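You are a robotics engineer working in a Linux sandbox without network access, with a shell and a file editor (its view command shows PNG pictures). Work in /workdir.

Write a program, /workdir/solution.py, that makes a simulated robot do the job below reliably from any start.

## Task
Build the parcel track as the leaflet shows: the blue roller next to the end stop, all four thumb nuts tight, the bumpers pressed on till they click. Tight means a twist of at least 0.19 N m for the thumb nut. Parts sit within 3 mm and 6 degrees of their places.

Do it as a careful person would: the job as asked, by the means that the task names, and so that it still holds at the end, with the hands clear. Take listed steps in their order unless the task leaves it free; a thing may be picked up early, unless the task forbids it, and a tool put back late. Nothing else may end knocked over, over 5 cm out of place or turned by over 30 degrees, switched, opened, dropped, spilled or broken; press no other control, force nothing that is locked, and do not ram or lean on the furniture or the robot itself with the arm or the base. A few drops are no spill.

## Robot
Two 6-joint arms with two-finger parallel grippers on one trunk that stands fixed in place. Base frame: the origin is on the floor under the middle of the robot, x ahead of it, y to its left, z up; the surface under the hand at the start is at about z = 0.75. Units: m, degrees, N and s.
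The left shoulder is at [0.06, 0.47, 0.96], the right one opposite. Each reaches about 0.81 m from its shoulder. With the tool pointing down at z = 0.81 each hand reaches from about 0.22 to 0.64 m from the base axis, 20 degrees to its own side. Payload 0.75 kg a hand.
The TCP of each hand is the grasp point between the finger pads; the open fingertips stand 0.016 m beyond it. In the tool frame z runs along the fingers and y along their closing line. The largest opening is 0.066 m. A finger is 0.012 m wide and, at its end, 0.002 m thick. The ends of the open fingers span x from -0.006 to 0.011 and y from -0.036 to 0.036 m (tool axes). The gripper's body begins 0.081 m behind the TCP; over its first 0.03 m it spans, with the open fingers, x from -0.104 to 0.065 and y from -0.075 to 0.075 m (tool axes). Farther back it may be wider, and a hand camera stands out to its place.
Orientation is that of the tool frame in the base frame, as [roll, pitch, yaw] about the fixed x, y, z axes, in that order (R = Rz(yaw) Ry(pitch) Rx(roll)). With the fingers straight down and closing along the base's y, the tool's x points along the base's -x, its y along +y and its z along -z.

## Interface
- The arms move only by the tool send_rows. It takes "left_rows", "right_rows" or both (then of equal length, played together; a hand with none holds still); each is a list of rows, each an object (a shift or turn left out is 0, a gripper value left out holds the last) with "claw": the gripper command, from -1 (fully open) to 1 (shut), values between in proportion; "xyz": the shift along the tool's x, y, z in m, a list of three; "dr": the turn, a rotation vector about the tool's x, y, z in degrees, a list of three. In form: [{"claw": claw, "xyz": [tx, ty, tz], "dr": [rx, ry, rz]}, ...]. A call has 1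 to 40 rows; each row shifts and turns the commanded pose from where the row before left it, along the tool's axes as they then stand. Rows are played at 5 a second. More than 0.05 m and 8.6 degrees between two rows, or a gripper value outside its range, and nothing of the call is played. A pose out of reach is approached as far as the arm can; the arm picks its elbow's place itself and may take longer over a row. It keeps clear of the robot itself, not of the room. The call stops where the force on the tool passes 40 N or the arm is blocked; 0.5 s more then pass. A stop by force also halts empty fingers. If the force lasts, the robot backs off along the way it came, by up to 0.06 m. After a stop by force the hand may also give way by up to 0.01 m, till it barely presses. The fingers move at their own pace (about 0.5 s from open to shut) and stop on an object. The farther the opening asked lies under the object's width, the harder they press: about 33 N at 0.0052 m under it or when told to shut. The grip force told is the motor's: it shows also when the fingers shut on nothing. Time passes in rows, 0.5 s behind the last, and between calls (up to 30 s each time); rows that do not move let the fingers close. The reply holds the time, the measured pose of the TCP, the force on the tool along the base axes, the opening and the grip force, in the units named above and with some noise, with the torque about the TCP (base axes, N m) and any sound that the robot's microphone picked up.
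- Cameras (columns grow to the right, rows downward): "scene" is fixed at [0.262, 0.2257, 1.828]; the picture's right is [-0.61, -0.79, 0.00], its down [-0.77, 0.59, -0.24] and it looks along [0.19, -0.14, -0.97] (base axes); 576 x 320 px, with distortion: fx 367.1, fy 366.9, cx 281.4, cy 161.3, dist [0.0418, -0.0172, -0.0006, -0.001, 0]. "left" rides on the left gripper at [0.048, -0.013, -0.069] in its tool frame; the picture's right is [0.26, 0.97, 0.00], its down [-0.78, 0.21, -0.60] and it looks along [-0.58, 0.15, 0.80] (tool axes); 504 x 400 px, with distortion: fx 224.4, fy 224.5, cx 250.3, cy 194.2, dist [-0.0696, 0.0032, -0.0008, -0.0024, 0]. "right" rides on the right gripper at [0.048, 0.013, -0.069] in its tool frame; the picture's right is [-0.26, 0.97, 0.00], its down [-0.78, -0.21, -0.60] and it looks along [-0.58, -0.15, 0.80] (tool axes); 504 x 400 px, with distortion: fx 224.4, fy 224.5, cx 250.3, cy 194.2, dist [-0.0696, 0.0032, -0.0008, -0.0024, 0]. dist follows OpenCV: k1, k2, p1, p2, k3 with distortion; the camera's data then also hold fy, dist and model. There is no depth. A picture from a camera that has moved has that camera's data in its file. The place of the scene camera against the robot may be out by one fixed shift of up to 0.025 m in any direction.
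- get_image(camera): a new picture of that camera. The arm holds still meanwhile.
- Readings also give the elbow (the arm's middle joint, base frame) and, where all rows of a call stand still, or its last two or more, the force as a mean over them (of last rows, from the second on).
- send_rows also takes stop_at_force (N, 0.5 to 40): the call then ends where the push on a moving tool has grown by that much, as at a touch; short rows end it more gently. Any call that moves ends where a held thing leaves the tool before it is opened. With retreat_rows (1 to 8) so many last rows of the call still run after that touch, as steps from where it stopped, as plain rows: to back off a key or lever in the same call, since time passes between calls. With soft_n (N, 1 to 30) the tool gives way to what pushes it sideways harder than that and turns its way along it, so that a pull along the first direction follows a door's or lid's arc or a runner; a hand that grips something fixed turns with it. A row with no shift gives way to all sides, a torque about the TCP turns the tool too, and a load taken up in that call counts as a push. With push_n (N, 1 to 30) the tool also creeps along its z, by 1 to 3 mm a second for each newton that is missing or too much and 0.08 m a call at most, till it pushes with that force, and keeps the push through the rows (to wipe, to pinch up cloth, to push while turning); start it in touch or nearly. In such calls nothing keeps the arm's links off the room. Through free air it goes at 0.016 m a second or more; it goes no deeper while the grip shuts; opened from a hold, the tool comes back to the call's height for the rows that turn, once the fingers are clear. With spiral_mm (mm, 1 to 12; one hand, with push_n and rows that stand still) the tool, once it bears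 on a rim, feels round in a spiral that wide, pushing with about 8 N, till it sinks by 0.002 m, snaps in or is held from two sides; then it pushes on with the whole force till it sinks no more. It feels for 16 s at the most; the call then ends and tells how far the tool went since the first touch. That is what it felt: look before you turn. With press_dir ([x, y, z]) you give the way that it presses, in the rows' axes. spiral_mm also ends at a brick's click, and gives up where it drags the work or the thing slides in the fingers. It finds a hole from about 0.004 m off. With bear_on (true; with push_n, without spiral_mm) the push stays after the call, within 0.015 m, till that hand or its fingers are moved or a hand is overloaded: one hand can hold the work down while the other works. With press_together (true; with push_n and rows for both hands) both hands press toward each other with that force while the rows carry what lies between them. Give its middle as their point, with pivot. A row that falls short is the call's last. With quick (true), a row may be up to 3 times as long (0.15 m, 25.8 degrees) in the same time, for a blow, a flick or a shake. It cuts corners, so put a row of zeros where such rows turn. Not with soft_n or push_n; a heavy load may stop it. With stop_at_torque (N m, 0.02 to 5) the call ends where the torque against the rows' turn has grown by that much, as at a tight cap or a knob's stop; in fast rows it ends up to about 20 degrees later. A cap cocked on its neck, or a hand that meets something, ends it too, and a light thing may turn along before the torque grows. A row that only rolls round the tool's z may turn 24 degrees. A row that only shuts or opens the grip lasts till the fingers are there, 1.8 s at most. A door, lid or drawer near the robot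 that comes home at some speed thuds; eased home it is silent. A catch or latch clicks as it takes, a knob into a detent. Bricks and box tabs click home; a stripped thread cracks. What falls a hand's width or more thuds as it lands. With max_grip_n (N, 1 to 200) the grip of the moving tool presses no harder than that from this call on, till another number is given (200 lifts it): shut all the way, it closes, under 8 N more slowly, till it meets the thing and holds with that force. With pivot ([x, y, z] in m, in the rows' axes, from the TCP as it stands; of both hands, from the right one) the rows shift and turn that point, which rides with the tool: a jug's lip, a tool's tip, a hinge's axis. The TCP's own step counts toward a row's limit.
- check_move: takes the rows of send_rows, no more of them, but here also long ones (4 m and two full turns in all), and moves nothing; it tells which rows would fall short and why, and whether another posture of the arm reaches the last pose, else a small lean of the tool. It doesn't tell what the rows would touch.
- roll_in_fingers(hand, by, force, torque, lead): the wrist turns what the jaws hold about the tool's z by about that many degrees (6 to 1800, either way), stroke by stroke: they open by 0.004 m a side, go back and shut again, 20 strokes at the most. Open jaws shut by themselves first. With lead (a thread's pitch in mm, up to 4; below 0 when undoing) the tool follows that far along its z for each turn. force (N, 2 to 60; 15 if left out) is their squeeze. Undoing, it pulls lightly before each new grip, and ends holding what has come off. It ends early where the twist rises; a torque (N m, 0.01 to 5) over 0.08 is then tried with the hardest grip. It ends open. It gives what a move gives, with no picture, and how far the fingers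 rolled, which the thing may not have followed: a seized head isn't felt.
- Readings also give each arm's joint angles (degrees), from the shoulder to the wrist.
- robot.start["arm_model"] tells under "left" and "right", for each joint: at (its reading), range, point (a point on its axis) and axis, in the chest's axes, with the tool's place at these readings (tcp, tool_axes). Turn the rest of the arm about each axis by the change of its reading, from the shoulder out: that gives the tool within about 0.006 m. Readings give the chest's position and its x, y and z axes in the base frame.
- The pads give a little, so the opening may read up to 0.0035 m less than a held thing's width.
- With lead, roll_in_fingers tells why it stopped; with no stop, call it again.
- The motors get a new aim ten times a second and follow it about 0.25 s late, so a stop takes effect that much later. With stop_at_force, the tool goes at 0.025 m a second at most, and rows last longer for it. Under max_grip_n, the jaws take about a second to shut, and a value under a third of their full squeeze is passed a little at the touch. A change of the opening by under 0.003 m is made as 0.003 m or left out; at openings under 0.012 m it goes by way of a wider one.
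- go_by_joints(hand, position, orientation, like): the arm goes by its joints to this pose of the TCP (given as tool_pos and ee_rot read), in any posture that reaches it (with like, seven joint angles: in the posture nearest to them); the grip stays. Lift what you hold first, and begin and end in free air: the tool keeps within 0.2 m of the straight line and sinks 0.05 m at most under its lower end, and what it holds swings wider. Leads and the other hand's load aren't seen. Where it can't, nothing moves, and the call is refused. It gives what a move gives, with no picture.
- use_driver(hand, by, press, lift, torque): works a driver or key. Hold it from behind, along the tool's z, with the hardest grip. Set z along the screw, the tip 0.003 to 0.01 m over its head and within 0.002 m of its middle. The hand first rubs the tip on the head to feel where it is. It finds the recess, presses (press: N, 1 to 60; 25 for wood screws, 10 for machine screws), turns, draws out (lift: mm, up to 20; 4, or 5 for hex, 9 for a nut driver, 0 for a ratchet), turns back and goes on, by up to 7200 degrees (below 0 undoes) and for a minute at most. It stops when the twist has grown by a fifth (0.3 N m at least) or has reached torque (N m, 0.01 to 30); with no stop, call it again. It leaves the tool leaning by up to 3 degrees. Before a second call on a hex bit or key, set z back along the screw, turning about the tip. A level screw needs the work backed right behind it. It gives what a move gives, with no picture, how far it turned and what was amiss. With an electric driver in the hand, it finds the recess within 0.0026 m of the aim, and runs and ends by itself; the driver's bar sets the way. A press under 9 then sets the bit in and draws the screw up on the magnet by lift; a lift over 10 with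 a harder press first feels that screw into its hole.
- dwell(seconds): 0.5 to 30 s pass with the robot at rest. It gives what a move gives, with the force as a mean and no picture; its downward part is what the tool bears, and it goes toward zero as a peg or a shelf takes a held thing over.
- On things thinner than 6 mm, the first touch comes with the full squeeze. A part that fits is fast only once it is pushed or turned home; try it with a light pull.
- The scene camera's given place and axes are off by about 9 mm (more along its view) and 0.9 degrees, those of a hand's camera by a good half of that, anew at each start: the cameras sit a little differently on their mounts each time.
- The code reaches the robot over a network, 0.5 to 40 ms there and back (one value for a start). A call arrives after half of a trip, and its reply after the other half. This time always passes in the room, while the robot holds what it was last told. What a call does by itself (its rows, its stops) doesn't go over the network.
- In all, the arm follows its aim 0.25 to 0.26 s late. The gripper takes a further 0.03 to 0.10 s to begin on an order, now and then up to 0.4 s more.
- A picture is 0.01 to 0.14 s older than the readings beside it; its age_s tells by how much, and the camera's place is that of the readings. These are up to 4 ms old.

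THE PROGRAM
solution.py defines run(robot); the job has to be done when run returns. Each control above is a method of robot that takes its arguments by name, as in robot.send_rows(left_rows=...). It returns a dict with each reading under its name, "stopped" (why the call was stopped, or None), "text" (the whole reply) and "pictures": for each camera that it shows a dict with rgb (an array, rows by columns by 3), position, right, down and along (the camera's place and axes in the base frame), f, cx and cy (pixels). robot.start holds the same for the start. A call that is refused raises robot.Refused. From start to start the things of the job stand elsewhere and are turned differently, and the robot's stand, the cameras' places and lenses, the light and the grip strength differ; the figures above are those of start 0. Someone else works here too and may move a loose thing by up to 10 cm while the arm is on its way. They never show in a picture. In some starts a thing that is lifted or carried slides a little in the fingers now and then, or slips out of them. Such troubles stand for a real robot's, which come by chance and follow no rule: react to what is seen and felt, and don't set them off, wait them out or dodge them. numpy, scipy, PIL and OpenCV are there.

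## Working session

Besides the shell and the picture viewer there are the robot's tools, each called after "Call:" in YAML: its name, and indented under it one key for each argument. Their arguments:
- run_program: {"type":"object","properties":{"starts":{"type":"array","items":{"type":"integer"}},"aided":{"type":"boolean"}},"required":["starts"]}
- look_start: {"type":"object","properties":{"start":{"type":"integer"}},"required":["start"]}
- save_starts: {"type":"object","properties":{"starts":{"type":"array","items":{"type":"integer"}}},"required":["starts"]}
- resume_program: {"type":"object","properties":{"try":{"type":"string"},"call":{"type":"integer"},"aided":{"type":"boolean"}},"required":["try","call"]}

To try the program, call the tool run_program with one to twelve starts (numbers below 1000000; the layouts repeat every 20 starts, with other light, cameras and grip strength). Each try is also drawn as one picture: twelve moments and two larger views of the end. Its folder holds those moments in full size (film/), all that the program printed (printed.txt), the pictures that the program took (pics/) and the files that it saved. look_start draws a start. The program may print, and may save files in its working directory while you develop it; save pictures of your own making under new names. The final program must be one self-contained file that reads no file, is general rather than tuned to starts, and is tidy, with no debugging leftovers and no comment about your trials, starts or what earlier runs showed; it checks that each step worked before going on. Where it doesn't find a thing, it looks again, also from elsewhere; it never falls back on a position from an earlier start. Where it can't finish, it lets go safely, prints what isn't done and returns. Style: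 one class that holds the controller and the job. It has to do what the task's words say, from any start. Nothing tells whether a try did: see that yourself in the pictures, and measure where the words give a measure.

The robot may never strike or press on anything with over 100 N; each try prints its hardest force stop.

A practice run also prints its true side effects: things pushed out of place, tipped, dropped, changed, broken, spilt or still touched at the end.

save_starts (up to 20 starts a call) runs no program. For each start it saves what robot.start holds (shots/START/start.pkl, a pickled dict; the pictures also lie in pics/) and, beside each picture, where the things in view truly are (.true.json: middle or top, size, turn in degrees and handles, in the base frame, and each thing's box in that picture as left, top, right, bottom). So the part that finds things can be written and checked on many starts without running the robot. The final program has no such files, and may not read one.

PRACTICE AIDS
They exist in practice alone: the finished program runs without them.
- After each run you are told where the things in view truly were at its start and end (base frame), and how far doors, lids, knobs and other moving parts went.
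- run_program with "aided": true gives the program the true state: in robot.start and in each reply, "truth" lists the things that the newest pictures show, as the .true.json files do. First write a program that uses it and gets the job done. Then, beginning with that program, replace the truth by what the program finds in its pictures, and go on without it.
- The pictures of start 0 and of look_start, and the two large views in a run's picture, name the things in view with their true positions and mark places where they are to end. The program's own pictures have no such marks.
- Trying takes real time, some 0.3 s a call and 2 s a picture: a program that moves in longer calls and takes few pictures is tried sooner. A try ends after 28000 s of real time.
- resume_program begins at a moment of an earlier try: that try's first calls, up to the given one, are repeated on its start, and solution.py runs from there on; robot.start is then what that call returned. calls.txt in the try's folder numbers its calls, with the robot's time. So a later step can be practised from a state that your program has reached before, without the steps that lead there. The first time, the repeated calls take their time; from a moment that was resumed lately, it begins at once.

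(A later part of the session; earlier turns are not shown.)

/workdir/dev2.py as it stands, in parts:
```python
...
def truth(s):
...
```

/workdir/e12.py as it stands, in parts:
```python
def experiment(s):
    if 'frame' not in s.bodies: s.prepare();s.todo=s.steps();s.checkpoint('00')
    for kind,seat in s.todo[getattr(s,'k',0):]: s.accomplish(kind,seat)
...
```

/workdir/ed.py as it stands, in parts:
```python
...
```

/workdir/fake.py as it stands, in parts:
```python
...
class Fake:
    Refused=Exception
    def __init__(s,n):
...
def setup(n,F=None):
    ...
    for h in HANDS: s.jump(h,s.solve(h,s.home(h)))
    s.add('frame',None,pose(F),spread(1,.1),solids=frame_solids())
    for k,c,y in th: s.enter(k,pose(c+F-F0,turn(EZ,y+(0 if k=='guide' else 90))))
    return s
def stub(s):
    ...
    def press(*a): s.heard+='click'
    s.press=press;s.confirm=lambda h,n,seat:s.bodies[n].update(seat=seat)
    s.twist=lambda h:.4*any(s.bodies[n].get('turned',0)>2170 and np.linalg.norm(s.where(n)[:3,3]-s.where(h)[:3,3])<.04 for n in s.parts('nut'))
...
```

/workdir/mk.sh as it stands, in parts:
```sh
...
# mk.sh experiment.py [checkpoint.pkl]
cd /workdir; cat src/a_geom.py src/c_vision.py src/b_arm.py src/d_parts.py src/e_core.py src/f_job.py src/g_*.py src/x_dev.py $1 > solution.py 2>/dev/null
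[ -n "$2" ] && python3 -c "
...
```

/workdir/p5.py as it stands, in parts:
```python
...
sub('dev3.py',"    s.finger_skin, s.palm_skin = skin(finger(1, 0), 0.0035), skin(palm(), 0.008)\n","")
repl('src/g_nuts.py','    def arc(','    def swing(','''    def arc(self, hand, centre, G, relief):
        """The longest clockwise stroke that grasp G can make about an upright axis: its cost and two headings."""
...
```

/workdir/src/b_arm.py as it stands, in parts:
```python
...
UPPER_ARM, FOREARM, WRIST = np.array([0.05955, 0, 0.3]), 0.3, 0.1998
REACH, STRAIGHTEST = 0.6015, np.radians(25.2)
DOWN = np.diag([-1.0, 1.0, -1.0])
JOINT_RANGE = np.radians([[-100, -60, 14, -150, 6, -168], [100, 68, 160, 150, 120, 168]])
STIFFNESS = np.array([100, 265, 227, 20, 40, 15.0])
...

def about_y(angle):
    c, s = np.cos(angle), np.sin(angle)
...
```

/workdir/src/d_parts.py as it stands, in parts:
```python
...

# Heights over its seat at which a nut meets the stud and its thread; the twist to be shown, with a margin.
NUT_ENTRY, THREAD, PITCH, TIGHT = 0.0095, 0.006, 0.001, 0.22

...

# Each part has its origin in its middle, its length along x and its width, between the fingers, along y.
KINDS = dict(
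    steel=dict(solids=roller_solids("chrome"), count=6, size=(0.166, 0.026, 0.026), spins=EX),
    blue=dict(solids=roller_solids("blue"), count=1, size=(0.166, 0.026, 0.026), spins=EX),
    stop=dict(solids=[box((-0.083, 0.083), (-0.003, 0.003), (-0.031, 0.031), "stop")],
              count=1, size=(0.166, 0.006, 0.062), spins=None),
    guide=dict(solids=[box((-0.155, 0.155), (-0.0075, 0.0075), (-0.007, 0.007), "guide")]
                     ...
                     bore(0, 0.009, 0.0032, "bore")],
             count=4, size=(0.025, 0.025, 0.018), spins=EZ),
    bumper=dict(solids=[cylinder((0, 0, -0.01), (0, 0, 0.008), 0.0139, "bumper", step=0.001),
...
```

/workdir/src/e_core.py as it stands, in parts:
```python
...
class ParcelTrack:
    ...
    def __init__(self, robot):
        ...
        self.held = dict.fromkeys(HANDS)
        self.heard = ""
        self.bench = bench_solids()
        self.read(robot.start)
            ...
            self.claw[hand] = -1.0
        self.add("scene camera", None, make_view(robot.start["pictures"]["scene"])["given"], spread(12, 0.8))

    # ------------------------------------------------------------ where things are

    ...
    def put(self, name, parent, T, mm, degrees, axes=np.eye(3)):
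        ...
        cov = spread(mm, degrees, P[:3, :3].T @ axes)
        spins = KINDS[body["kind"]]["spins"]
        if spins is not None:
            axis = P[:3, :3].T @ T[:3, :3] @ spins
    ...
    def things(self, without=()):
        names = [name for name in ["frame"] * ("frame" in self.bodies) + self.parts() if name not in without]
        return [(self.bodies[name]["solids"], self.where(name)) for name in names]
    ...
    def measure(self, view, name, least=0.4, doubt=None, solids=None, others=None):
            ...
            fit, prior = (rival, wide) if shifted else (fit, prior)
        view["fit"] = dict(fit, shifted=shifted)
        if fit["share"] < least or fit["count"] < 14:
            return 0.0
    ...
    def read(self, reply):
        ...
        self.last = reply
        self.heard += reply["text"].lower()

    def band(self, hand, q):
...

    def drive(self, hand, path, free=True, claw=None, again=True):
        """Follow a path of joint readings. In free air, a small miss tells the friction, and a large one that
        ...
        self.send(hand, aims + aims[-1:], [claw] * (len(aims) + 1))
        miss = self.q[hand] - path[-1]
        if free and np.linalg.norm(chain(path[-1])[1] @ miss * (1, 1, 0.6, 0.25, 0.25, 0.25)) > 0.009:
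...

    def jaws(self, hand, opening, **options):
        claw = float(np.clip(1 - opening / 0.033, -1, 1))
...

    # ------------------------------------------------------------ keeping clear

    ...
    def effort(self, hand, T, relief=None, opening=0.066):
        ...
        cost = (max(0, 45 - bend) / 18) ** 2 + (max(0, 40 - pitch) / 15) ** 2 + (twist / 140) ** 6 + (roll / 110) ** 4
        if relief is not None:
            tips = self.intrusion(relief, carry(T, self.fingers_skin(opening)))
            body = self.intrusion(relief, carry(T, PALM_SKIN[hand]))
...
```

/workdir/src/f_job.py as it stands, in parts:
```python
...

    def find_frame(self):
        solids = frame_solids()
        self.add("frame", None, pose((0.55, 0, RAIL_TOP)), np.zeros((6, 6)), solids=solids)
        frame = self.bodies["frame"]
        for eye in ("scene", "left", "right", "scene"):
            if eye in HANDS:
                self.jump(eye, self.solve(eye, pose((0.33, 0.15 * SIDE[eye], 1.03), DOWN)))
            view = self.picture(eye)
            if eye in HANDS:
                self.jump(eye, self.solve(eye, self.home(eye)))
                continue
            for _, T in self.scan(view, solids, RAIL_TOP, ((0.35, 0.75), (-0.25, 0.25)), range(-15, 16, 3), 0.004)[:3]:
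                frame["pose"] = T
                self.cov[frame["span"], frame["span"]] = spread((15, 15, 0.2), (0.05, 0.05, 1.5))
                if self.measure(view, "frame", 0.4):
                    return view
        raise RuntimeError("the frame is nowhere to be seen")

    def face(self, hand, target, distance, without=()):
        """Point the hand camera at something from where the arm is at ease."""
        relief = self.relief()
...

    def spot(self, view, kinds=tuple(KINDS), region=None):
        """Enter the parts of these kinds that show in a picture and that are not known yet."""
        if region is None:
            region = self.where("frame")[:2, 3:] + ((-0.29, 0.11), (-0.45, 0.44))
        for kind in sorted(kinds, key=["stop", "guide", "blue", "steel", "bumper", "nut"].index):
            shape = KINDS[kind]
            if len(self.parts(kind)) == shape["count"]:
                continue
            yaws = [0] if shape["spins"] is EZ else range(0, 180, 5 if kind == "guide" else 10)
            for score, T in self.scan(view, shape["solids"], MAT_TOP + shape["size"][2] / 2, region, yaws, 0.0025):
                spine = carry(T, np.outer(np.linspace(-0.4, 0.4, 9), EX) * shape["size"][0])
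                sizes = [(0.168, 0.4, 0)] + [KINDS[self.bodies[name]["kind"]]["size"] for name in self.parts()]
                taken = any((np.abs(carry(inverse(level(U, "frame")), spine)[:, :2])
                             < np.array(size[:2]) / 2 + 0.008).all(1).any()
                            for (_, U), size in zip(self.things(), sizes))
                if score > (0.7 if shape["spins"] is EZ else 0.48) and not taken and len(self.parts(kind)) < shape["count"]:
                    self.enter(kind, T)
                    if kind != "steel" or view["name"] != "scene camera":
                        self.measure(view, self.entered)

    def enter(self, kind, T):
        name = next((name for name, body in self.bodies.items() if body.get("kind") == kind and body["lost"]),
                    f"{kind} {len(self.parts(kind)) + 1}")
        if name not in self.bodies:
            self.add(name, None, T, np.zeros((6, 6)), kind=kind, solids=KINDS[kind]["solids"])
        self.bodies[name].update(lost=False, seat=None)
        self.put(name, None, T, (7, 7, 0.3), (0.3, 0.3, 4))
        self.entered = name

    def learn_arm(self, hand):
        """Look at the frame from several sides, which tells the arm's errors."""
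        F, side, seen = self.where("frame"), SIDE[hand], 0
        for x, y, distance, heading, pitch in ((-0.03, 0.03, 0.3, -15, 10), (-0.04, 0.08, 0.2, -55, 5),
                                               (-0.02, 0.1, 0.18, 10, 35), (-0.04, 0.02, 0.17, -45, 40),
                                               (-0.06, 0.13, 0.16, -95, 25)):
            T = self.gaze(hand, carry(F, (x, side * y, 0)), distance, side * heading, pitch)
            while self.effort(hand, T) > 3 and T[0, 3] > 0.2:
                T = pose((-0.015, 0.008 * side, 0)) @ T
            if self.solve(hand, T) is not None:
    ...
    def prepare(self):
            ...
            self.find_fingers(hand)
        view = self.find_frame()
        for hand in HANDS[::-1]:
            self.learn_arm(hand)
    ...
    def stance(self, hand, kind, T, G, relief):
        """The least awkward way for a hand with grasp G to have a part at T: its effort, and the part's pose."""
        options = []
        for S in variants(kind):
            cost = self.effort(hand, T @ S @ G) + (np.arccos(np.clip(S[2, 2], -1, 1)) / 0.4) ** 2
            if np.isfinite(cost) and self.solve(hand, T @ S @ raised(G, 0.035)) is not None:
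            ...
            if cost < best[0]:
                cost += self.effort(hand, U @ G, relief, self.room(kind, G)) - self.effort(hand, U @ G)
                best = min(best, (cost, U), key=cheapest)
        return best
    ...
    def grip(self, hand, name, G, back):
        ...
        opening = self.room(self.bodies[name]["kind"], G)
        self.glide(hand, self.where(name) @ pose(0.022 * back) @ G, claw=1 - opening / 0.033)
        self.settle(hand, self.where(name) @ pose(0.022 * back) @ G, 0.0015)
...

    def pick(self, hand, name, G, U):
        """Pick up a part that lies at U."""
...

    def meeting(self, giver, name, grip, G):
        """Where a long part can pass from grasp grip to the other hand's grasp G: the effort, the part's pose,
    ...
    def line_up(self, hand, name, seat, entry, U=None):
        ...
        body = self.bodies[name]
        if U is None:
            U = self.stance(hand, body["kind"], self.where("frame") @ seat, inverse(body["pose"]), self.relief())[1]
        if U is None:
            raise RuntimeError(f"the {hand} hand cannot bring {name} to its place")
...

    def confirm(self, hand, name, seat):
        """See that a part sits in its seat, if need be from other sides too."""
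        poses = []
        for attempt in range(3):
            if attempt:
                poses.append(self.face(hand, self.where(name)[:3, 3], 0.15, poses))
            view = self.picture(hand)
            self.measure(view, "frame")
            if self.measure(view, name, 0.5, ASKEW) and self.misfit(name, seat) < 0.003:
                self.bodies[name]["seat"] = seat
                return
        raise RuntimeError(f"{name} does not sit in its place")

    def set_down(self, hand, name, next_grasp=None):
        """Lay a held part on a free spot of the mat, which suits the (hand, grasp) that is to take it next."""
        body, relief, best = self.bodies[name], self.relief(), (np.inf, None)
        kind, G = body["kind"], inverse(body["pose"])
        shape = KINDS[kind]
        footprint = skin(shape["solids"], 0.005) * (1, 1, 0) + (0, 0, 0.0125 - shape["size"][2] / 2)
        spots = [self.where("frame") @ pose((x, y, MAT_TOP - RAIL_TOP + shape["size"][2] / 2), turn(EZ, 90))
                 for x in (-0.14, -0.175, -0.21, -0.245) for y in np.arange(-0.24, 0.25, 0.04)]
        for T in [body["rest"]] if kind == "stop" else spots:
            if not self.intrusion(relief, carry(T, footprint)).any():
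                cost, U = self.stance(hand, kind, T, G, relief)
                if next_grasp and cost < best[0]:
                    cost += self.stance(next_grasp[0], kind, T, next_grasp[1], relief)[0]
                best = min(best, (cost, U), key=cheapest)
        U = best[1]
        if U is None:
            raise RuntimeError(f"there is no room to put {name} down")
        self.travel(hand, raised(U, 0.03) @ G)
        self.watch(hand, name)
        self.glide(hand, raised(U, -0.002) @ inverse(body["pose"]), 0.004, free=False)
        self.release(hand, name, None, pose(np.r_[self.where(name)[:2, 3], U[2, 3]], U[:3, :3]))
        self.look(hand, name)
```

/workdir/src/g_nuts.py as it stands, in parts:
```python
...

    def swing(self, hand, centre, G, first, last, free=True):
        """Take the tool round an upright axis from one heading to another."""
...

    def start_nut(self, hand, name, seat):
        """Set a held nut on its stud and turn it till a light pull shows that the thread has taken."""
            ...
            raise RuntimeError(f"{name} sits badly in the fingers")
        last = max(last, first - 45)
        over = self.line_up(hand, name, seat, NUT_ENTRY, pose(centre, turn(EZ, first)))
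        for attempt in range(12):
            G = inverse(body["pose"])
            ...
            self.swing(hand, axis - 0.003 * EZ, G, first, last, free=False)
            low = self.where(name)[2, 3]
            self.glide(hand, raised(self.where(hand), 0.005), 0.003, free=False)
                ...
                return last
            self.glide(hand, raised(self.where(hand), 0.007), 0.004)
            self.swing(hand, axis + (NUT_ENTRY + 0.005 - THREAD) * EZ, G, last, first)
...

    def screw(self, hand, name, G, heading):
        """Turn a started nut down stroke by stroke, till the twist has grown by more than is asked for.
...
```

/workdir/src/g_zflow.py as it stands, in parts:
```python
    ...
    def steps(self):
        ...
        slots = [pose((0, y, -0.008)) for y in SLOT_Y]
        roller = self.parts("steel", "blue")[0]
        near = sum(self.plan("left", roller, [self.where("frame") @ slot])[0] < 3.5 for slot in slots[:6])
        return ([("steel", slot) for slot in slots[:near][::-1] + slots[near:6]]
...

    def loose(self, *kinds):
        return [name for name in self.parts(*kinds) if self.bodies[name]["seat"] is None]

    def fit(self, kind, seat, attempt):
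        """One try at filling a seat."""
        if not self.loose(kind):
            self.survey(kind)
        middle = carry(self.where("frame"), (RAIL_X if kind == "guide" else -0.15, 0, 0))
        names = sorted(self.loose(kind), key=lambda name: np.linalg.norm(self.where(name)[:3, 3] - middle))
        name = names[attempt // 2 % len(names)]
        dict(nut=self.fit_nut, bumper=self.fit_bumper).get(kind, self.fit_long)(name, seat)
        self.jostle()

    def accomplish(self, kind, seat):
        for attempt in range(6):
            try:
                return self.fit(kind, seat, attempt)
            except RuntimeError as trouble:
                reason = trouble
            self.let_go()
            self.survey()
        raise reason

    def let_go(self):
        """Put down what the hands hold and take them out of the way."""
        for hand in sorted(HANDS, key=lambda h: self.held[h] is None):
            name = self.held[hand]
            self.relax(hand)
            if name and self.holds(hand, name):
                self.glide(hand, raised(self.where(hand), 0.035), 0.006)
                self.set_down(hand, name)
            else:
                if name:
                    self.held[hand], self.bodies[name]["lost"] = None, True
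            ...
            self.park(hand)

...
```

```bash
cd /workdir && cp -r src src_bak2 && cat > p6.py <<'EOF'
from ed import *
# ---- own body
sub('src/b_arm.py','REACH, STRAIGHTEST = 0.6015, np.radians(25.2)\n','REACH, STRAIGHTEST = 0.6015, np.radians(25.2)\nTRUNK_FRONT, TRUNK_TOP = 0.179, 0.84\n')
sub('src/e_core.py','''        if relief is not None:
            tips =''','''        if T[0, 3] < TRUNK_FRONT + 0.16:
            points = carry(shoulder(hand) @ chain(q)[0], np.vstack([PALM_SKIN[hand], self.fingers_skin(opening)[::9]]))
            clearance = np.maximum(points[:, 0] - TRUNK_FRONT, points[:, 2] - TRUNK_TOP).min()
            cost += (max(0, 0.02 - clearance) / 0.008) ** 2 if clearance > -0.005 else np.inf
        if relief is not None:
            tips =''')
sub('src/f_job.py','cost = self.effort(hand, T @ S @ G) + (np.arccos','cost = self.effort(hand, T @ S @ G, None, opening) + (np.arccos')
sub('src/f_job.py','''        options = []
        for S in variants(kind):''','''        options, opening = [], self.room(kind, G)
        for S in variants(kind):''')
sub('src/f_job.py','''                cost += self.effort(hand, U @ G, relief, self.room(kind, G)) - self.effort(hand, U @ G)
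''','''                cost += self.effort(hand, U @ G, relief, opening) - self.effort(hand, U @ G, None, opening)
''')
# ---- drive with a pause for the jaws
repl('src/e_core.py','    def drive(self','        miss = self.q[hand] - path[-1]','''    def drive(self, hand, path, free=True, claw=None, pause=0, again=True):
        """Follow a path of joint readings, after so many rows' pause for the fingers. In free air, a small miss
        tells the friction, and a large one that the robot has cut a command short."""
        aims, way = self.lead(hand, path)
        aims = [self.aim[hand]] * pause + aims + aims[-1:]
        self.send(hand, aims, [claw] * len(aims))
''')
sub('src/x_dev.py','def drive(s,hand,path,free=True,claw=None,again=True):','def drive(s,hand,path,free=True,claw=None,pause=0,again=True):')
sub('src/x_dev.py','super().drive(hand,path,free,claw,again)','super().drive(hand,path,free,claw,pause,again)')
repl('src/e_core.py','    def jaws(self','    # ------------------------------------------------------------ keeping','''    def comes_up(self, hand):
        """Whether the hand, with what it holds, follows a light pull upward."""
        low = self.where(hand)[2, 3]
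        self.glide(hand, raised(self.where(hand), 0.005), 0.003, free=False)
        return self.where(hand)[2, 3] > low + 0.002

    def jaws(self, hand, opening):
        self.send(hand, [self.aim[hand]] * 3, [claw_for(opening)] * 3)

''')
sub('src/b_arm.py','def about_y(angle):','''def claw_for(opening):
    return float(np.clip(1 - opening / 0.033, -1, 1))


def about_y(angle):''')
sub('src/f_job.py','claw=1 - opening / 0.033','claw=claw_for(opening)')
sub('src/e_core.py','''        self.heard += reply["text"].lower()
''','''        self.heard += "".join(line for line in reply["text"].lower().splitlines() if "heard" in line)
''')
sub('src/e_core.py','''        self.heard = ""
        self.bench''','''        self.heard, self.mirages = "", []
        self.bench''')
# ---- finding
repl('src/f_job.py','    def find_frame(self):','    def face(self','''    def find_frame(self):
        """Find the frame from above or, failing that, with a hand camera."""
        frame = self.bodies["frame"]
        for eye in ("scene", "scene", "left", "right"):
            if eye in HANDS:
                self.jump(eye, self.solve(eye, pose((0.36, 0.1 * SIDE[eye], 1.05), DOWN)))
            view = self.picture(eye)
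            region = ((0.35, 0.75), (-0.25, 0.25))
            found = False
            for _, T in self.scan(view, frame["solids"], RAIL_TOP, region, range(-15, 16, 3), 0.004)[:3]:
                if not found:
                    self.put("frame", None, T, (15, 15, 0.2), (0.05, 0.05, 1.5))
                    found = self.measure(view, "frame", 0.4)
            if eye in HANDS:
                self.jump(eye, self.solve(eye, self.home(eye)))
            if found:
                return
        raise RuntimeError("the frame is nowhere to be seen")

''')
sub('src/e_core.py','''        spins = KINDS[body["kind"]]["spins"]
''','''        spins = KINDS[body["kind"]]["spins"] if "kind" in body else None
''')
sub('src/e_core.py','''["given"], spread(12, 0.8))
''','''["given"], spread(12, 0.8))
        self.add("frame", None, pose((0.55, 0, RAIL_TOP)), np.zeros((6, 6)), solids=frame_solids())
''')
sub('src/e_core.py','''["frame"] * ("frame" in self.bodies) + self.parts()''','''["frame"] + self.parts()''')
sub('src/f_job.py','        view = self.find_frame()\n','        self.find_frame()\n')
repl('src/f_job.py','    def spot(self','    def learn_arm(','''    def spot(self, view, kinds=tuple(KINDS), region=None):
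        """Enter the parts of these kinds that show in a picture and that are not known yet."""
        from_above = view["name"] == "scene camera"
        if region is None:
            region = self.where("frame")[:2, 3:] + ((-0.29, 0.11), (-0.45, 0.44))
        for kind in sorted(kinds, key=["stop", "guide", "blue", "steel", "bumper", "nut"].index):
            shape = KINDS[kind]
            if len(self.parts(kind)) == shape["count"]:
                continue
            yaws = [0] if shape["spins"] is EZ else range(0, 180, 5 if kind == "guide" else 10)
            for score, T in self.scan(view, shape["solids"], MAT_TOP + shape["size"][2] / 2, region, yaws, 0.0025):
                refuted = from_above and any(k == kind and np.linalg.norm(T[:3, 3] - at) < 0.015 for k, at in self.mirages)
                if score < shape["score"] or len(self.parts(kind)) == shape["count"]:
                    break
                if not refuted and not self.taken(kind, T):
                    name = self.enter(kind, T)
                    if not from_above:
                        self.bodies[name]["lost"] = not self.measure(view, name)
                    elif kind != "steel":
                        self.measure(view, name)

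    def taken(self, kind, T):
        """Whether a part at T would lie where something else is known to be."""
        spine = carry(T, np.outer(np.linspace(-0.4, 0.4, 9), EX) * KINDS[kind]["size"][0])
        sizes = [(0.168, 0.4, 0)] + [KINDS[self.bodies[name]["kind"]]["size"] for name in self.parts()]
        return any((np.abs(carry(inverse(level(U, "frame")), spine)[:, :2]) < np.array(size[:2]) / 2 + 0.008).all(1).any()
                   for (_, U), size in zip(self.things(), sizes))

    def enter(self, kind, T):
        name = next((name for name, body in self.bodies.items() if body.get("kind") == kind and body["lost"]),
                    f"{kind} {len(self.parts(kind)) + 1}")
        if name not in self.bodies:
            self.add(name, None, T, np.zeros((6, 6)), kind=kind, solids=KINDS[kind]["solids"])
        self.bodies[name].update(lost=False, fitted=False)
        self.put(name, None, T, (7, 7, 0.3), (0.3, 0.3, 4))
        return name

''')
s=open('src/d_parts.py').read()
s=s.replace('spins=EX)','spins=EX, score=0.48)').replace('spins=None)','spins=None, score=0.48)').replace('spins=EZ)','spins=EZ, score=0.7)')
s=s.replace('''# Each part has its origin in its middle, its length along x and its width, between the fingers, along y.
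''','''# Each part has its origin in its middle, its length along x and its width, between the fingers, along y.
# It looks the same when turned about spins, and counts as found where its template matches with that score.
''')
s=s.replace('''# Heights over its seat at which a nut meets the stud and its thread; the twist to be shown, with a margin.
NUT_ENTRY, THREAD, PITCH, TIGHT = 0.0095, 0.006, 0.001, 0.22''','''# Heights over its seat at which a nut meets the stud and its thread, the thread's pitch, and the twist asked for.
NUT_ENTRY, THREAD, PITCH, TIGHT = 0.0095, 0.006, 0.001, 0.19''')
open('src/d_parts.py','w').write(s)
# ---- picking
repl('src/f_job.py','    def pick(self','    def meeting(','''    def seize(self, hand, name, G, U):
        """Go to a part that is at U, look at it and shut the fingers on it."""
        body = self.bodies[name]
        body["pose"] = inverse(self.where(body["parent"])) @ U
        for _ in range(3):
            self.travel(hand, self.where(name) @ raised(G, 0.035), claw=-1)
            if not self.look(hand, name) and not self.look(hand, name):
                body["lost"] = True
                self.mirages.append((body["kind"], U[:3, 3]))
                raise RuntimeError(f"{name} is not where it was")
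            if self.miss(hand, self.where(name) @ raised(G, 0.035)) < 0.012:
                break
        self.grip(hand, name, G, EZ)

    def pick(self, hand, name, G, U):
        if self.bodies[name]["parent"] is None:
            self.bodies[name]["rest"] = U
        self.seize(hand, name, G, U)
        self.attach(hand, name)
        self.glide(hand, raised(self.where(hand), 0.03))

''')
sub('src/f_job.py','''        if U is None:
            U = self.stance(hand, body["kind"], self.where("frame") @ seat, inverse(body["pose"]), self.relief())[1]
''','''        for relief in (self.relief(), self.relief() - 0.004, None):
            if U is None:
                U = self.stance(hand, body["kind"], self.where("frame") @ seat, inverse(body["pose"]), relief)[1]
''')
repl('src/f_job.py','    def confirm(self',None,'''    def confirm(self, hand, name, seat):
        """See that a part sits in its seat, if need be from other sides too."""
        poses = []
        for attempt in range(4):
            if attempt:
                poses.append(self.face(hand, carry(self.where("frame"), seat[:3, 3]), 0.15, poses))
            view = self.picture(hand)
            self.measure(view, "frame")
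            self.put(name, "frame", self.where("frame") @ seat, 1.0, 0.6)
            if self.measure(view, name, 0.45, ASKEW) and (not view["shifted"] or self.misfit(name, seat) < 0.004):
                self.put(name, "frame", self.where("frame") @ seat, 1.0, 0.6)
                self.bodies[name]["fitted"] = True
                return
        raise RuntimeError(f"{name} does not sit in its place")

    def set_down(self, hand, name, next_grasp=None):
        """Lay a held part on a free spot of the mat, which suits the (hand, grasp) that is to take it next."""
        body, relief, best = self.bodies[name], self.relief(), (np.inf, None, 0)
        kind, G = body["kind"], inverse(body["pose"])
        shape = KINDS[kind]
        footprint = skin(shape["solids"], 0.005) * (1, 1, 0) + (0, 0, 0.0125 - shape["size"][2] / 2)
        spots = [self.where("frame") @ pose((x, y, MAT_TOP - RAIL_TOP + shape["size"][2] / 2), turn(EZ, 90))
                 for x in np.arange(-0.14, -0.25, -0.021) for y in np.arange(-0.24, 0.25, 0.04)]
        spots = [T for T in spots if not self.intrusion(relief, carry(T, footprint)).any()]
        for drop in (0, 0.006, 0.012, 0.02):
            for T in [body["rest"]] if kind == "stop" else spots:
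                if best[1] is None or best[2] == drop:
                    cost, U = self.stance(hand, kind, raised(T, drop), G, relief)
                    if next_grasp and cost < best[0]:
                        cost += min(99, self.stance(next_grasp[0], kind, T, next_grasp[1], relief)[0])
                    best = min(best, (cost, U, drop), key=cheapest)
        _, U, drop = best
        if U is None:
            raise RuntimeError(f"there is no room to put {name} down")
        self.travel(hand, raised(U, 0.03) @ G)
        self.watch(hand, name)
        self.glide(hand, raised(U, -0.002) @ inverse(body["pose"]), 0.004, free=False)
        self.release(hand, name, None, pose(np.r_[self.where(name)[:2, 3], U[2, 3] - drop], U[:3, :3]))
        self.look(hand, name)
''')
sub('src/e_core.py','        view["fit"] = dict(fit, shifted=shifted)\n','        view.update(fit=fit, shifted=shifted)\n')
sub('src/x_dev.py',"f['shifted']","v['shifted']")
# ---- nuts
repl('src/g_nuts.py','    def swing(self','    def start_nut(','''    def swing(self, hand, centre, G, first, last, free=True, opening=None):
        """Take the tool round an upright axis from one heading to another, once the fingers have an opening."""
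        path = [self.solve(hand, pose(centre, turn(EZ, heading)) @ G)
                for heading in np.linspace(first, last, int(abs(last - first) / 7.6) + 2)[1:]]
        path = [q for q in path if q is not None]
        if not path:
            raise RuntimeError(f"the {hand} arm cannot make the stroke")
        if opening is None:
            self.drive(hand, path, free)
        else:
            self.drive(hand, path, free, claw_for(opening), pause=2)

    def twist(self, hand):
        """The clockwise twist about the upright that the hand exerts, joint friction included."""
        return self.last[hand + "_torque"][2]

''')
repl('src/g_nuts.py','            low = self.where(name)[2, 3]','            self.glide(hand, raised(self.where(hand), 0.007)','''            if not self.comes_up(hand) and self.holds(hand, name):
                self.relax(hand)
                self.jaws(hand, self.room("nut"))
                self.held[hand] = None
                self.put(name, "frame", self.where("frame") @ raised(seat, THREAD), (0.3, 0.3, 0.5), 0.3)
                body["turned"] = first - last
                return last
''')
sub('src/g_nuts.py','''        last = max(last, first - 45)
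''','''        last = max(last, first - 45)
        body.update(turned=0, running=None)
''')
repl('src/g_nuts.py','    def screw(self',None,'''    def screw(self, hand, name, seat, G, heading):
        """Turn a started nut down stroke by stroke, till the twist has grown well beyond what is asked for.

        The last strokes are made in short steps, whose twists are held against that of the freely running nut."""
        body, beyond = self.bodies[name], 0
        _, first, last = self.arc(hand, carry(self.where("frame"), seat[:3, 3]), G, self.relief([name]))
        heading += 360 * round((first - heading) / 360)
        probes = np.arange(first, max(last, first - 45) - 0.1, -min(7.5, (first - last) / 3))
        for stroke in itertools.count():
            left = 360 * THREAD / PITCH - body["turned"]
            body["pose"] = raised(seat, max(0, PITCH * left / 360))
            if beyond > 0.12 or left < -900:
                break
            self.swing(hand, self.where(name)[:3, 3], G, heading, first, opening=self.room("nut"))
            if stroke % (1 + int(200 / (first - last))) == 0:
                self.jostle()
                self.look(hand)
            centre, twists = self.where(name)[:3, 3], []
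            self.settle(hand, pose(centre, turn(EZ, first)) @ G, 0.0015, 2)
            probing = left < (70 if body["running"] is not None else 600)
            headings = probes if probing else (first, max(last, first - left + 55))
            for start, heading in zip(headings, headings[1:]):
                self.swing(hand, centre, G, start, heading, free=False, opening=None if twists else 0)
                if not self.holds(hand, name):
                    raise RuntimeError(f"{name} is not between the fingers")
                body["turned"] += start - heading
                twists.append(self.twist(hand))
                if probing and body["running"] is not None:
                    beyond += max(0, twists[-1] - body["running"] - TIGHT)
                if beyond > 0.12:
                    break
            if probing and body["running"] is None:
                body["running"] = np.percentile(twists, 75)
        self.jaws(hand, self.room("nut"))
        self.glide(hand, raised(self.where(hand), 0.03), 0.006)
        if beyond <= 0.12:
            raise RuntimeError(f"{name} does not get tight")

    def fit_nut(self, name, seat):
        hand, G = self.spanner(name, seat)
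        if self.bodies[name]["parent"] == "frame":
            centre = carry(self.where("frame"), seat[:3, 3])
            heading = self.arc(hand, centre, G, self.relief([name]))[1]
            self.seize(hand, name, G, pose(self.where(name)[:3, 3], turn(EZ, heading)))
        else:
            self.take(hand, name, G)
            heading = self.start_nut(hand, name, seat)
        self.screw(hand, name, seat, G, heading)
        self.confirm(hand, name, seat)

    def fit_bumper(self, name, seat):
        goal = self.where("frame") @ seat
        plans = {hand: self.plan(hand, name, [goal]) for hand in HANDS}
        hand = min(HANDS, key=lambda h: plans[h][0])
        _, G, U = plans[hand]
        if G is None:
            raise RuntimeError(f"neither hand can bring {name} to its peg")
        if self.bodies[name]["parent"] == "frame":
            self.seize(hand, name, G, pose(self.where(name)[:3, 3], U[:3, :3]))
            self.attach(hand, name)
        else:
            self.take(hand, name, G)
            self.heard = ""
            self.thread(hand, name, seat, PEG_TOP, 0.004)
        for newtons in (10, 16, 21, 26, 30, 33, 33, None):
            if "snap" in self.heard or "click" in self.heard:
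                break
            if newtons is None:
                raise RuntimeError(f"{name} does not click")
            self.press(hand, newtons)
        self.release(hand, name, "frame", self.where("frame") @ seat)
        self.confirm(hand, name, seat)
''')
# ---- flow
repl('src/g_zflow.py','    def loose(self',None,'''    def loose(self, *kinds):
        return [name for name in self.parts(*kinds) if not self.bodies[name]["fitted"]]

    def fit(self, kind, seat, attempt):
        """One try at filling a seat; a part that was left unfinished on the frame comes first."""
        if not self.loose(kind):
            self.seek(kind)
        middle = carry(self.where("frame"), (RAIL_X if kind == "guide" else -0.15, 0, 0))
        names = sorted(self.loose(kind), key=lambda name: np.linalg.norm(self.where(name)[:3, 3] - middle))
        name = next((name for name in names if self.bodies[name]["parent"]), names[attempt // 2 % len(names)])
        dict(nut=self.fit_nut, bumper=self.fit_bumper).get(kind, self.fit_long)(name, seat)
        self.jostle()

    def accomplish(self, kind, seat):
        for attempt in range(7):
            try:
                if attempt:
                    self.let_go()
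                    self.survey()
                return self.fit(kind, seat, attempt)
            except (RuntimeError, self.robot.Refused) as trouble:
                reason = str(trouble)
        raise RuntimeError(reason)

    def let_go(self):
        """Put down what the hands hold, or leave it where it sticks, and take them out of the way."""
        for hand in sorted(HANDS, key=lambda h: self.held[h] is not None):
            name = self.held[hand]
            self.relax(hand)
            if not name or not self.holds(hand, name):
                if name:
                    self.held[hand], self.bodies[name]["lost"] = None, True
                self.jaws(hand, self.opening[hand] + 0.01)
                if self.where(hand)[2, 3] < RAIL_TOP + 0.08:
                    self.glide(hand, raised(self.where(hand), 0.035), 0.006)
            elif self.bodies[name]["kind"] in ("nut", "bumper") and not self.comes_up(hand):
                self.release(hand, name, "frame", pose(self.where(name)[:3, 3]))
            else:
                self.glide(hand, raised(self.where(hand), 0.035), 0.006)
                self.set_down(hand, name)
            self.park(hand)

    def survey(self):
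        """Find the frame and the parts on the mat anew, from above."""
        for hand in HANDS:
            self.park(hand)
        for name in self.loose():
            self.bodies[name]["lost"] = self.bodies[name]["parent"] is None
        view = self.picture("scene")
        if not self.measure(view, "frame", 0.3, SHOVE):
            self.find_frame()
        self.spot(view)

    def seek(self, kind):
        """Look for a missing part from above, and then all over the mat with the hand cameras."""
        self.survey()
        for x, y in itertools.product((-0.18, 0), (-0.33, 0.33, -0.11, 0.11)):
            if not self.loose(kind):
                hand, target = HANDS[y < 0], carry(self.where("frame"), (x, y, MAT_TOP - RAIL_TOP))
                self.park(other(hand))
                self.face(hand, target, 0.24)
                self.spot(self.picture(hand), [kind], np.add.outer(target[:2], (-0.13, 0.13)))
        if not self.loose(kind):
            raise RuntimeError(f"no {kind} is to be found")

    def build(self):
        try:
            self.prepare()
            for kind, seat in self.steps():
                self.accomplish(kind, seat)
        except (RuntimeError, self.robot.Refused) as trouble:
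            print(f"Stopped: {trouble}.")
        try:
            self.let_go()
        except (RuntimeError, self.robot.Refused) as trouble:
            print(f"The hands are not clear: {trouble}.")
        for kind, shape in KINDS.items():
            missing = shape["count"] - len(self.parts(kind)) + len(self.loose(kind))
            if missing:
                print(f"Not fitted: {missing} x {shape['title']}.")
''')
s=open('src/d_parts.py').read()
for k,t in dict(steel='steel roller',blue='blue roller',stop='end stop',guide='side guide',nut='thumb nut',bumper='bumper').items():
    s=s.replace('    %s=dict(solids='%k,'    %s=dict(title="%s",\n%ssolids='%(k,t,' '*(10+len(k))))
open('src/d_parts.py','w').write(s)
sub('src/g_zflow.py','''        roller = self.parts("steel", "blue")[0]
''','''        if not self.parts("steel"):
            self.seek("steel")
        roller = self.parts("steel")[0]
''')
sub('e12.py',"if 'frame' not in s.bodies:","if not hasattr(s,'todo'):")
sub('fake.py',"    s.add('frame',None,pose(F),spread(1,.1),solids=frame_solids())\n","    s.put('frame',None,pose(F),1,.1)\n")
sub('fake.py',"s.bodies[n].update(seat=seat)","s.bodies[n].update(fitted=True)")
sub('fake.py',"    Refused=Exception","    Refused=KeyboardInterrupt")
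EOF
python3 p6.py && ./mk.sh e12.py && grep -n "heard" runs/019_start20/log.txt | head -3 | cut -c1-200; (python3 fake.py 4 7 10 2 > /tmp/f1.txt 2>&1 &  python3 fake.py 12 13 1 8 > /tmp/f2.txt 2>&1; wait; cat /tmp/f1.txt /tmp/f2.txt)
```

```text
2395:1234 2304   TEXT send_rows ['heard: snap'] None
all done
4 cpu 36 sim 1310 491
all done
7 cpu 40 sim 1286 479
all done
10 cpu 36 sim 1275 479
all done
2 cpu 36 sim 1521 606
all done
12 cpu 40 sim 1289 479
all done
13 cpu 32 sim 1580 683
all done
1 cpu 40 sim 1459 563
all done
8 cpu 38 sim 1291 487
```

```bash
cd /workdir && cat > t46.py <<'EOF'
import sys
from fake import *
from fake import ParcelTrack
for n in sys.argv[1:]:
    os.chdir('/tmp/fk');s=Dev(Fake(int(n)));th,F0=truth(int(n))
    s.find_frame();view=s.picture('scene');off=s.where('frame')[:3,3]-F0
    region = s.where("frame")[:2, 3:] + ((-0.29, 0.11), (-0.45, 0.44));o=''
    s.spot(view,['stop','guide','blue','steel'])
    for kind in ('bumper','nut'):
        sh=KINDS[kind];c=[x for x in s.scan(view,sh['solids'],MAT_TOP+sh['size'][2]/2,region,[0],0.0025) if not s.taken(kind,x[1])]
        t=[sc for sc,T in c if any(k==kind and np.linalg.norm((T[:3,3]-off-p)[:2])<.012 for k,p,y in th)];f=[sc for sc,T in c if sc not in t]
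        o+=' %s true %s false %s'%(kind,np.round(t,2),np.round(f[:2],2));s.spot(view,[kind])
    print(n,o,{k:len(s.parts(k))-sum(a==k for a,_,_ in th) for k in KINDS if len(s.parts(k))!=sum(a==k for a,_,_ in th)},flush=True)
EOF
(python3 t46.py 0 1 2 3 4 5 6 7 8 9 > /tmp/f1.txt 2>&1 &  python3 t46.py 10 11 12 13 14 15 16 17 18 19 > /tmp/f2.txt 2>&1; wait; cat /tmp/f1.txt /tmp/f2.txt)
```

```text
0  bumper true [0.95 0.94] false [0.68 0.67] nut true [0.96 0.94 0.92] false [0.72 0.7 ] {}
1  bumper true [0.94 0.94] false [0.35 0.35] nut true [0.96 0.95 0.93 0.92] false [0.4  0.38] {'guide': -1}
2  bumper true [0.95 0.95] false [0.56 0.55] nut true [0.95 0.92 0.92] false [0.57 0.45] {'guide': -1, 'nut': -1}
3  bumper true [0.94 0.93] false [0.62 0.61] nut true [0.95 0.94 0.93 0.87] false [0.69 0.54] {'steel': -3, 'guide': -1}
4  bumper true [0.94 0.94] false [0.64 0.61] nut true [0.95 0.93 0.92 0.92] false [0.71 0.65] {'guide': -2}
5  bumper true [0.95 0.95] false [0.3  0.29] nut true [0.95 0.94 0.94 0.93] false [0.79 0.6 ] {'steel': -1}
6  bumper true [0.92] false [0.41 0.29] nut true [0.92 0.91 0.25] false [0.56 0.56] {'nut': -2, 'bumper': -1}
7  bumper true [] false [0.75 0.71] nut true [0.93 0.93 0.92 0.89] false [0.77 0.76] {'steel': -1}
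8  bumper true [0.95 0.95] false [0.37 0.37] nut true [0.97 0.96 0.95 0.91] false [0.68 0.68] {'guide': -2}
9  bumper true [0.95 0.93] false [0.63 0.28] nut true [0.94 0.93 0.89 0.89] false [0.65 0.58] {'steel': -1, 'guide': -1}
10  bumper true [] false [0.91 0.87] nut true [] false [0.85 0.79] {'steel': -1, 'stop': -1}
11  bumper true [0.94 0.93] false [0.29 0.28] nut true [0.95 0.94 0.94 0.94] false [0.8  0.69] {'steel': -1}
12  bumper true [0.96] false [0.28 0.27] nut true [0.58 0.29] false [0.92 0.91] {'steel': -2, 'nut': -1, 'bumper': -1}
13  bumper true [0.96 0.95] false [0.65 0.65] nut true [0.94 0.9  0.87] false [0.78 0.44] {'guide': -1}
14  bumper true [0.95 0.95] false [0.62 0.61] nut true [0.93 0.92 0.92 0.85] false [0.71 0.62] {'guide': -1}
15  bumper true [] false [0.96 0.95] nut true [] false [0.96 0.9 ] {'nut': -2}
16  bumper true [0.94 0.94] false [0.61 0.57] nut true [0.96 0.95 0.94 0.93] false [0.78 0.74] {'guide': -1}
17  bumper true [0.95 0.95] false [0.32 0.32] nut true [0.94 0.93 0.91 0.9 ] false [0.66 0.54] {'steel': -3}
18  bumper true [0.94 0.94] false [0.3  0.27] nut true [0.94 0.93 0.93 0.61] false [0.78 0.77] {'steel': -6}
19  bumper true [0.95 0.94] false [0.32 0.3 ] nut true [0.95 0.93 0.92 0.9 ] false [0.68 0.59] {}
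```

```bash
cd /workdir && python3 - <<'EOF'
from ed import *
s=open('src/d_parts.py').read().replace('score=0.7)','score=0.78)');open('src/d_parts.py','w').write(s)
sub('src/f_job.py','if score < shape["score"] or len','if score < (shape["score"] if from_above else 0.45) or len')
sub('src/x_dev.py','s.fails>6','s.fails>7')
sub('src/x_dev.py',"    def twist(s,hand):","""    def let_go(s):
        try: super().let_go()
        except RuntimeError as e:
            import traceback;s.log('FAIL','let_go',e,[f.name for f in traceback.extract_tb(e.__traceback__) if f.name not in('f','fit')]);raise
    def twist(s,hand):""")
sub('src/x_dev.py',"survey let_go set_down","survey seek seize comes_up set_down")
EOF
./mk.sh e12.py; du -sh runs/019_start20 runs; df -h . | tail -1
```

```text
221M	runs/019_start20
792M	runs
/dev/vda        252G  2.7G   79G   4% /
```

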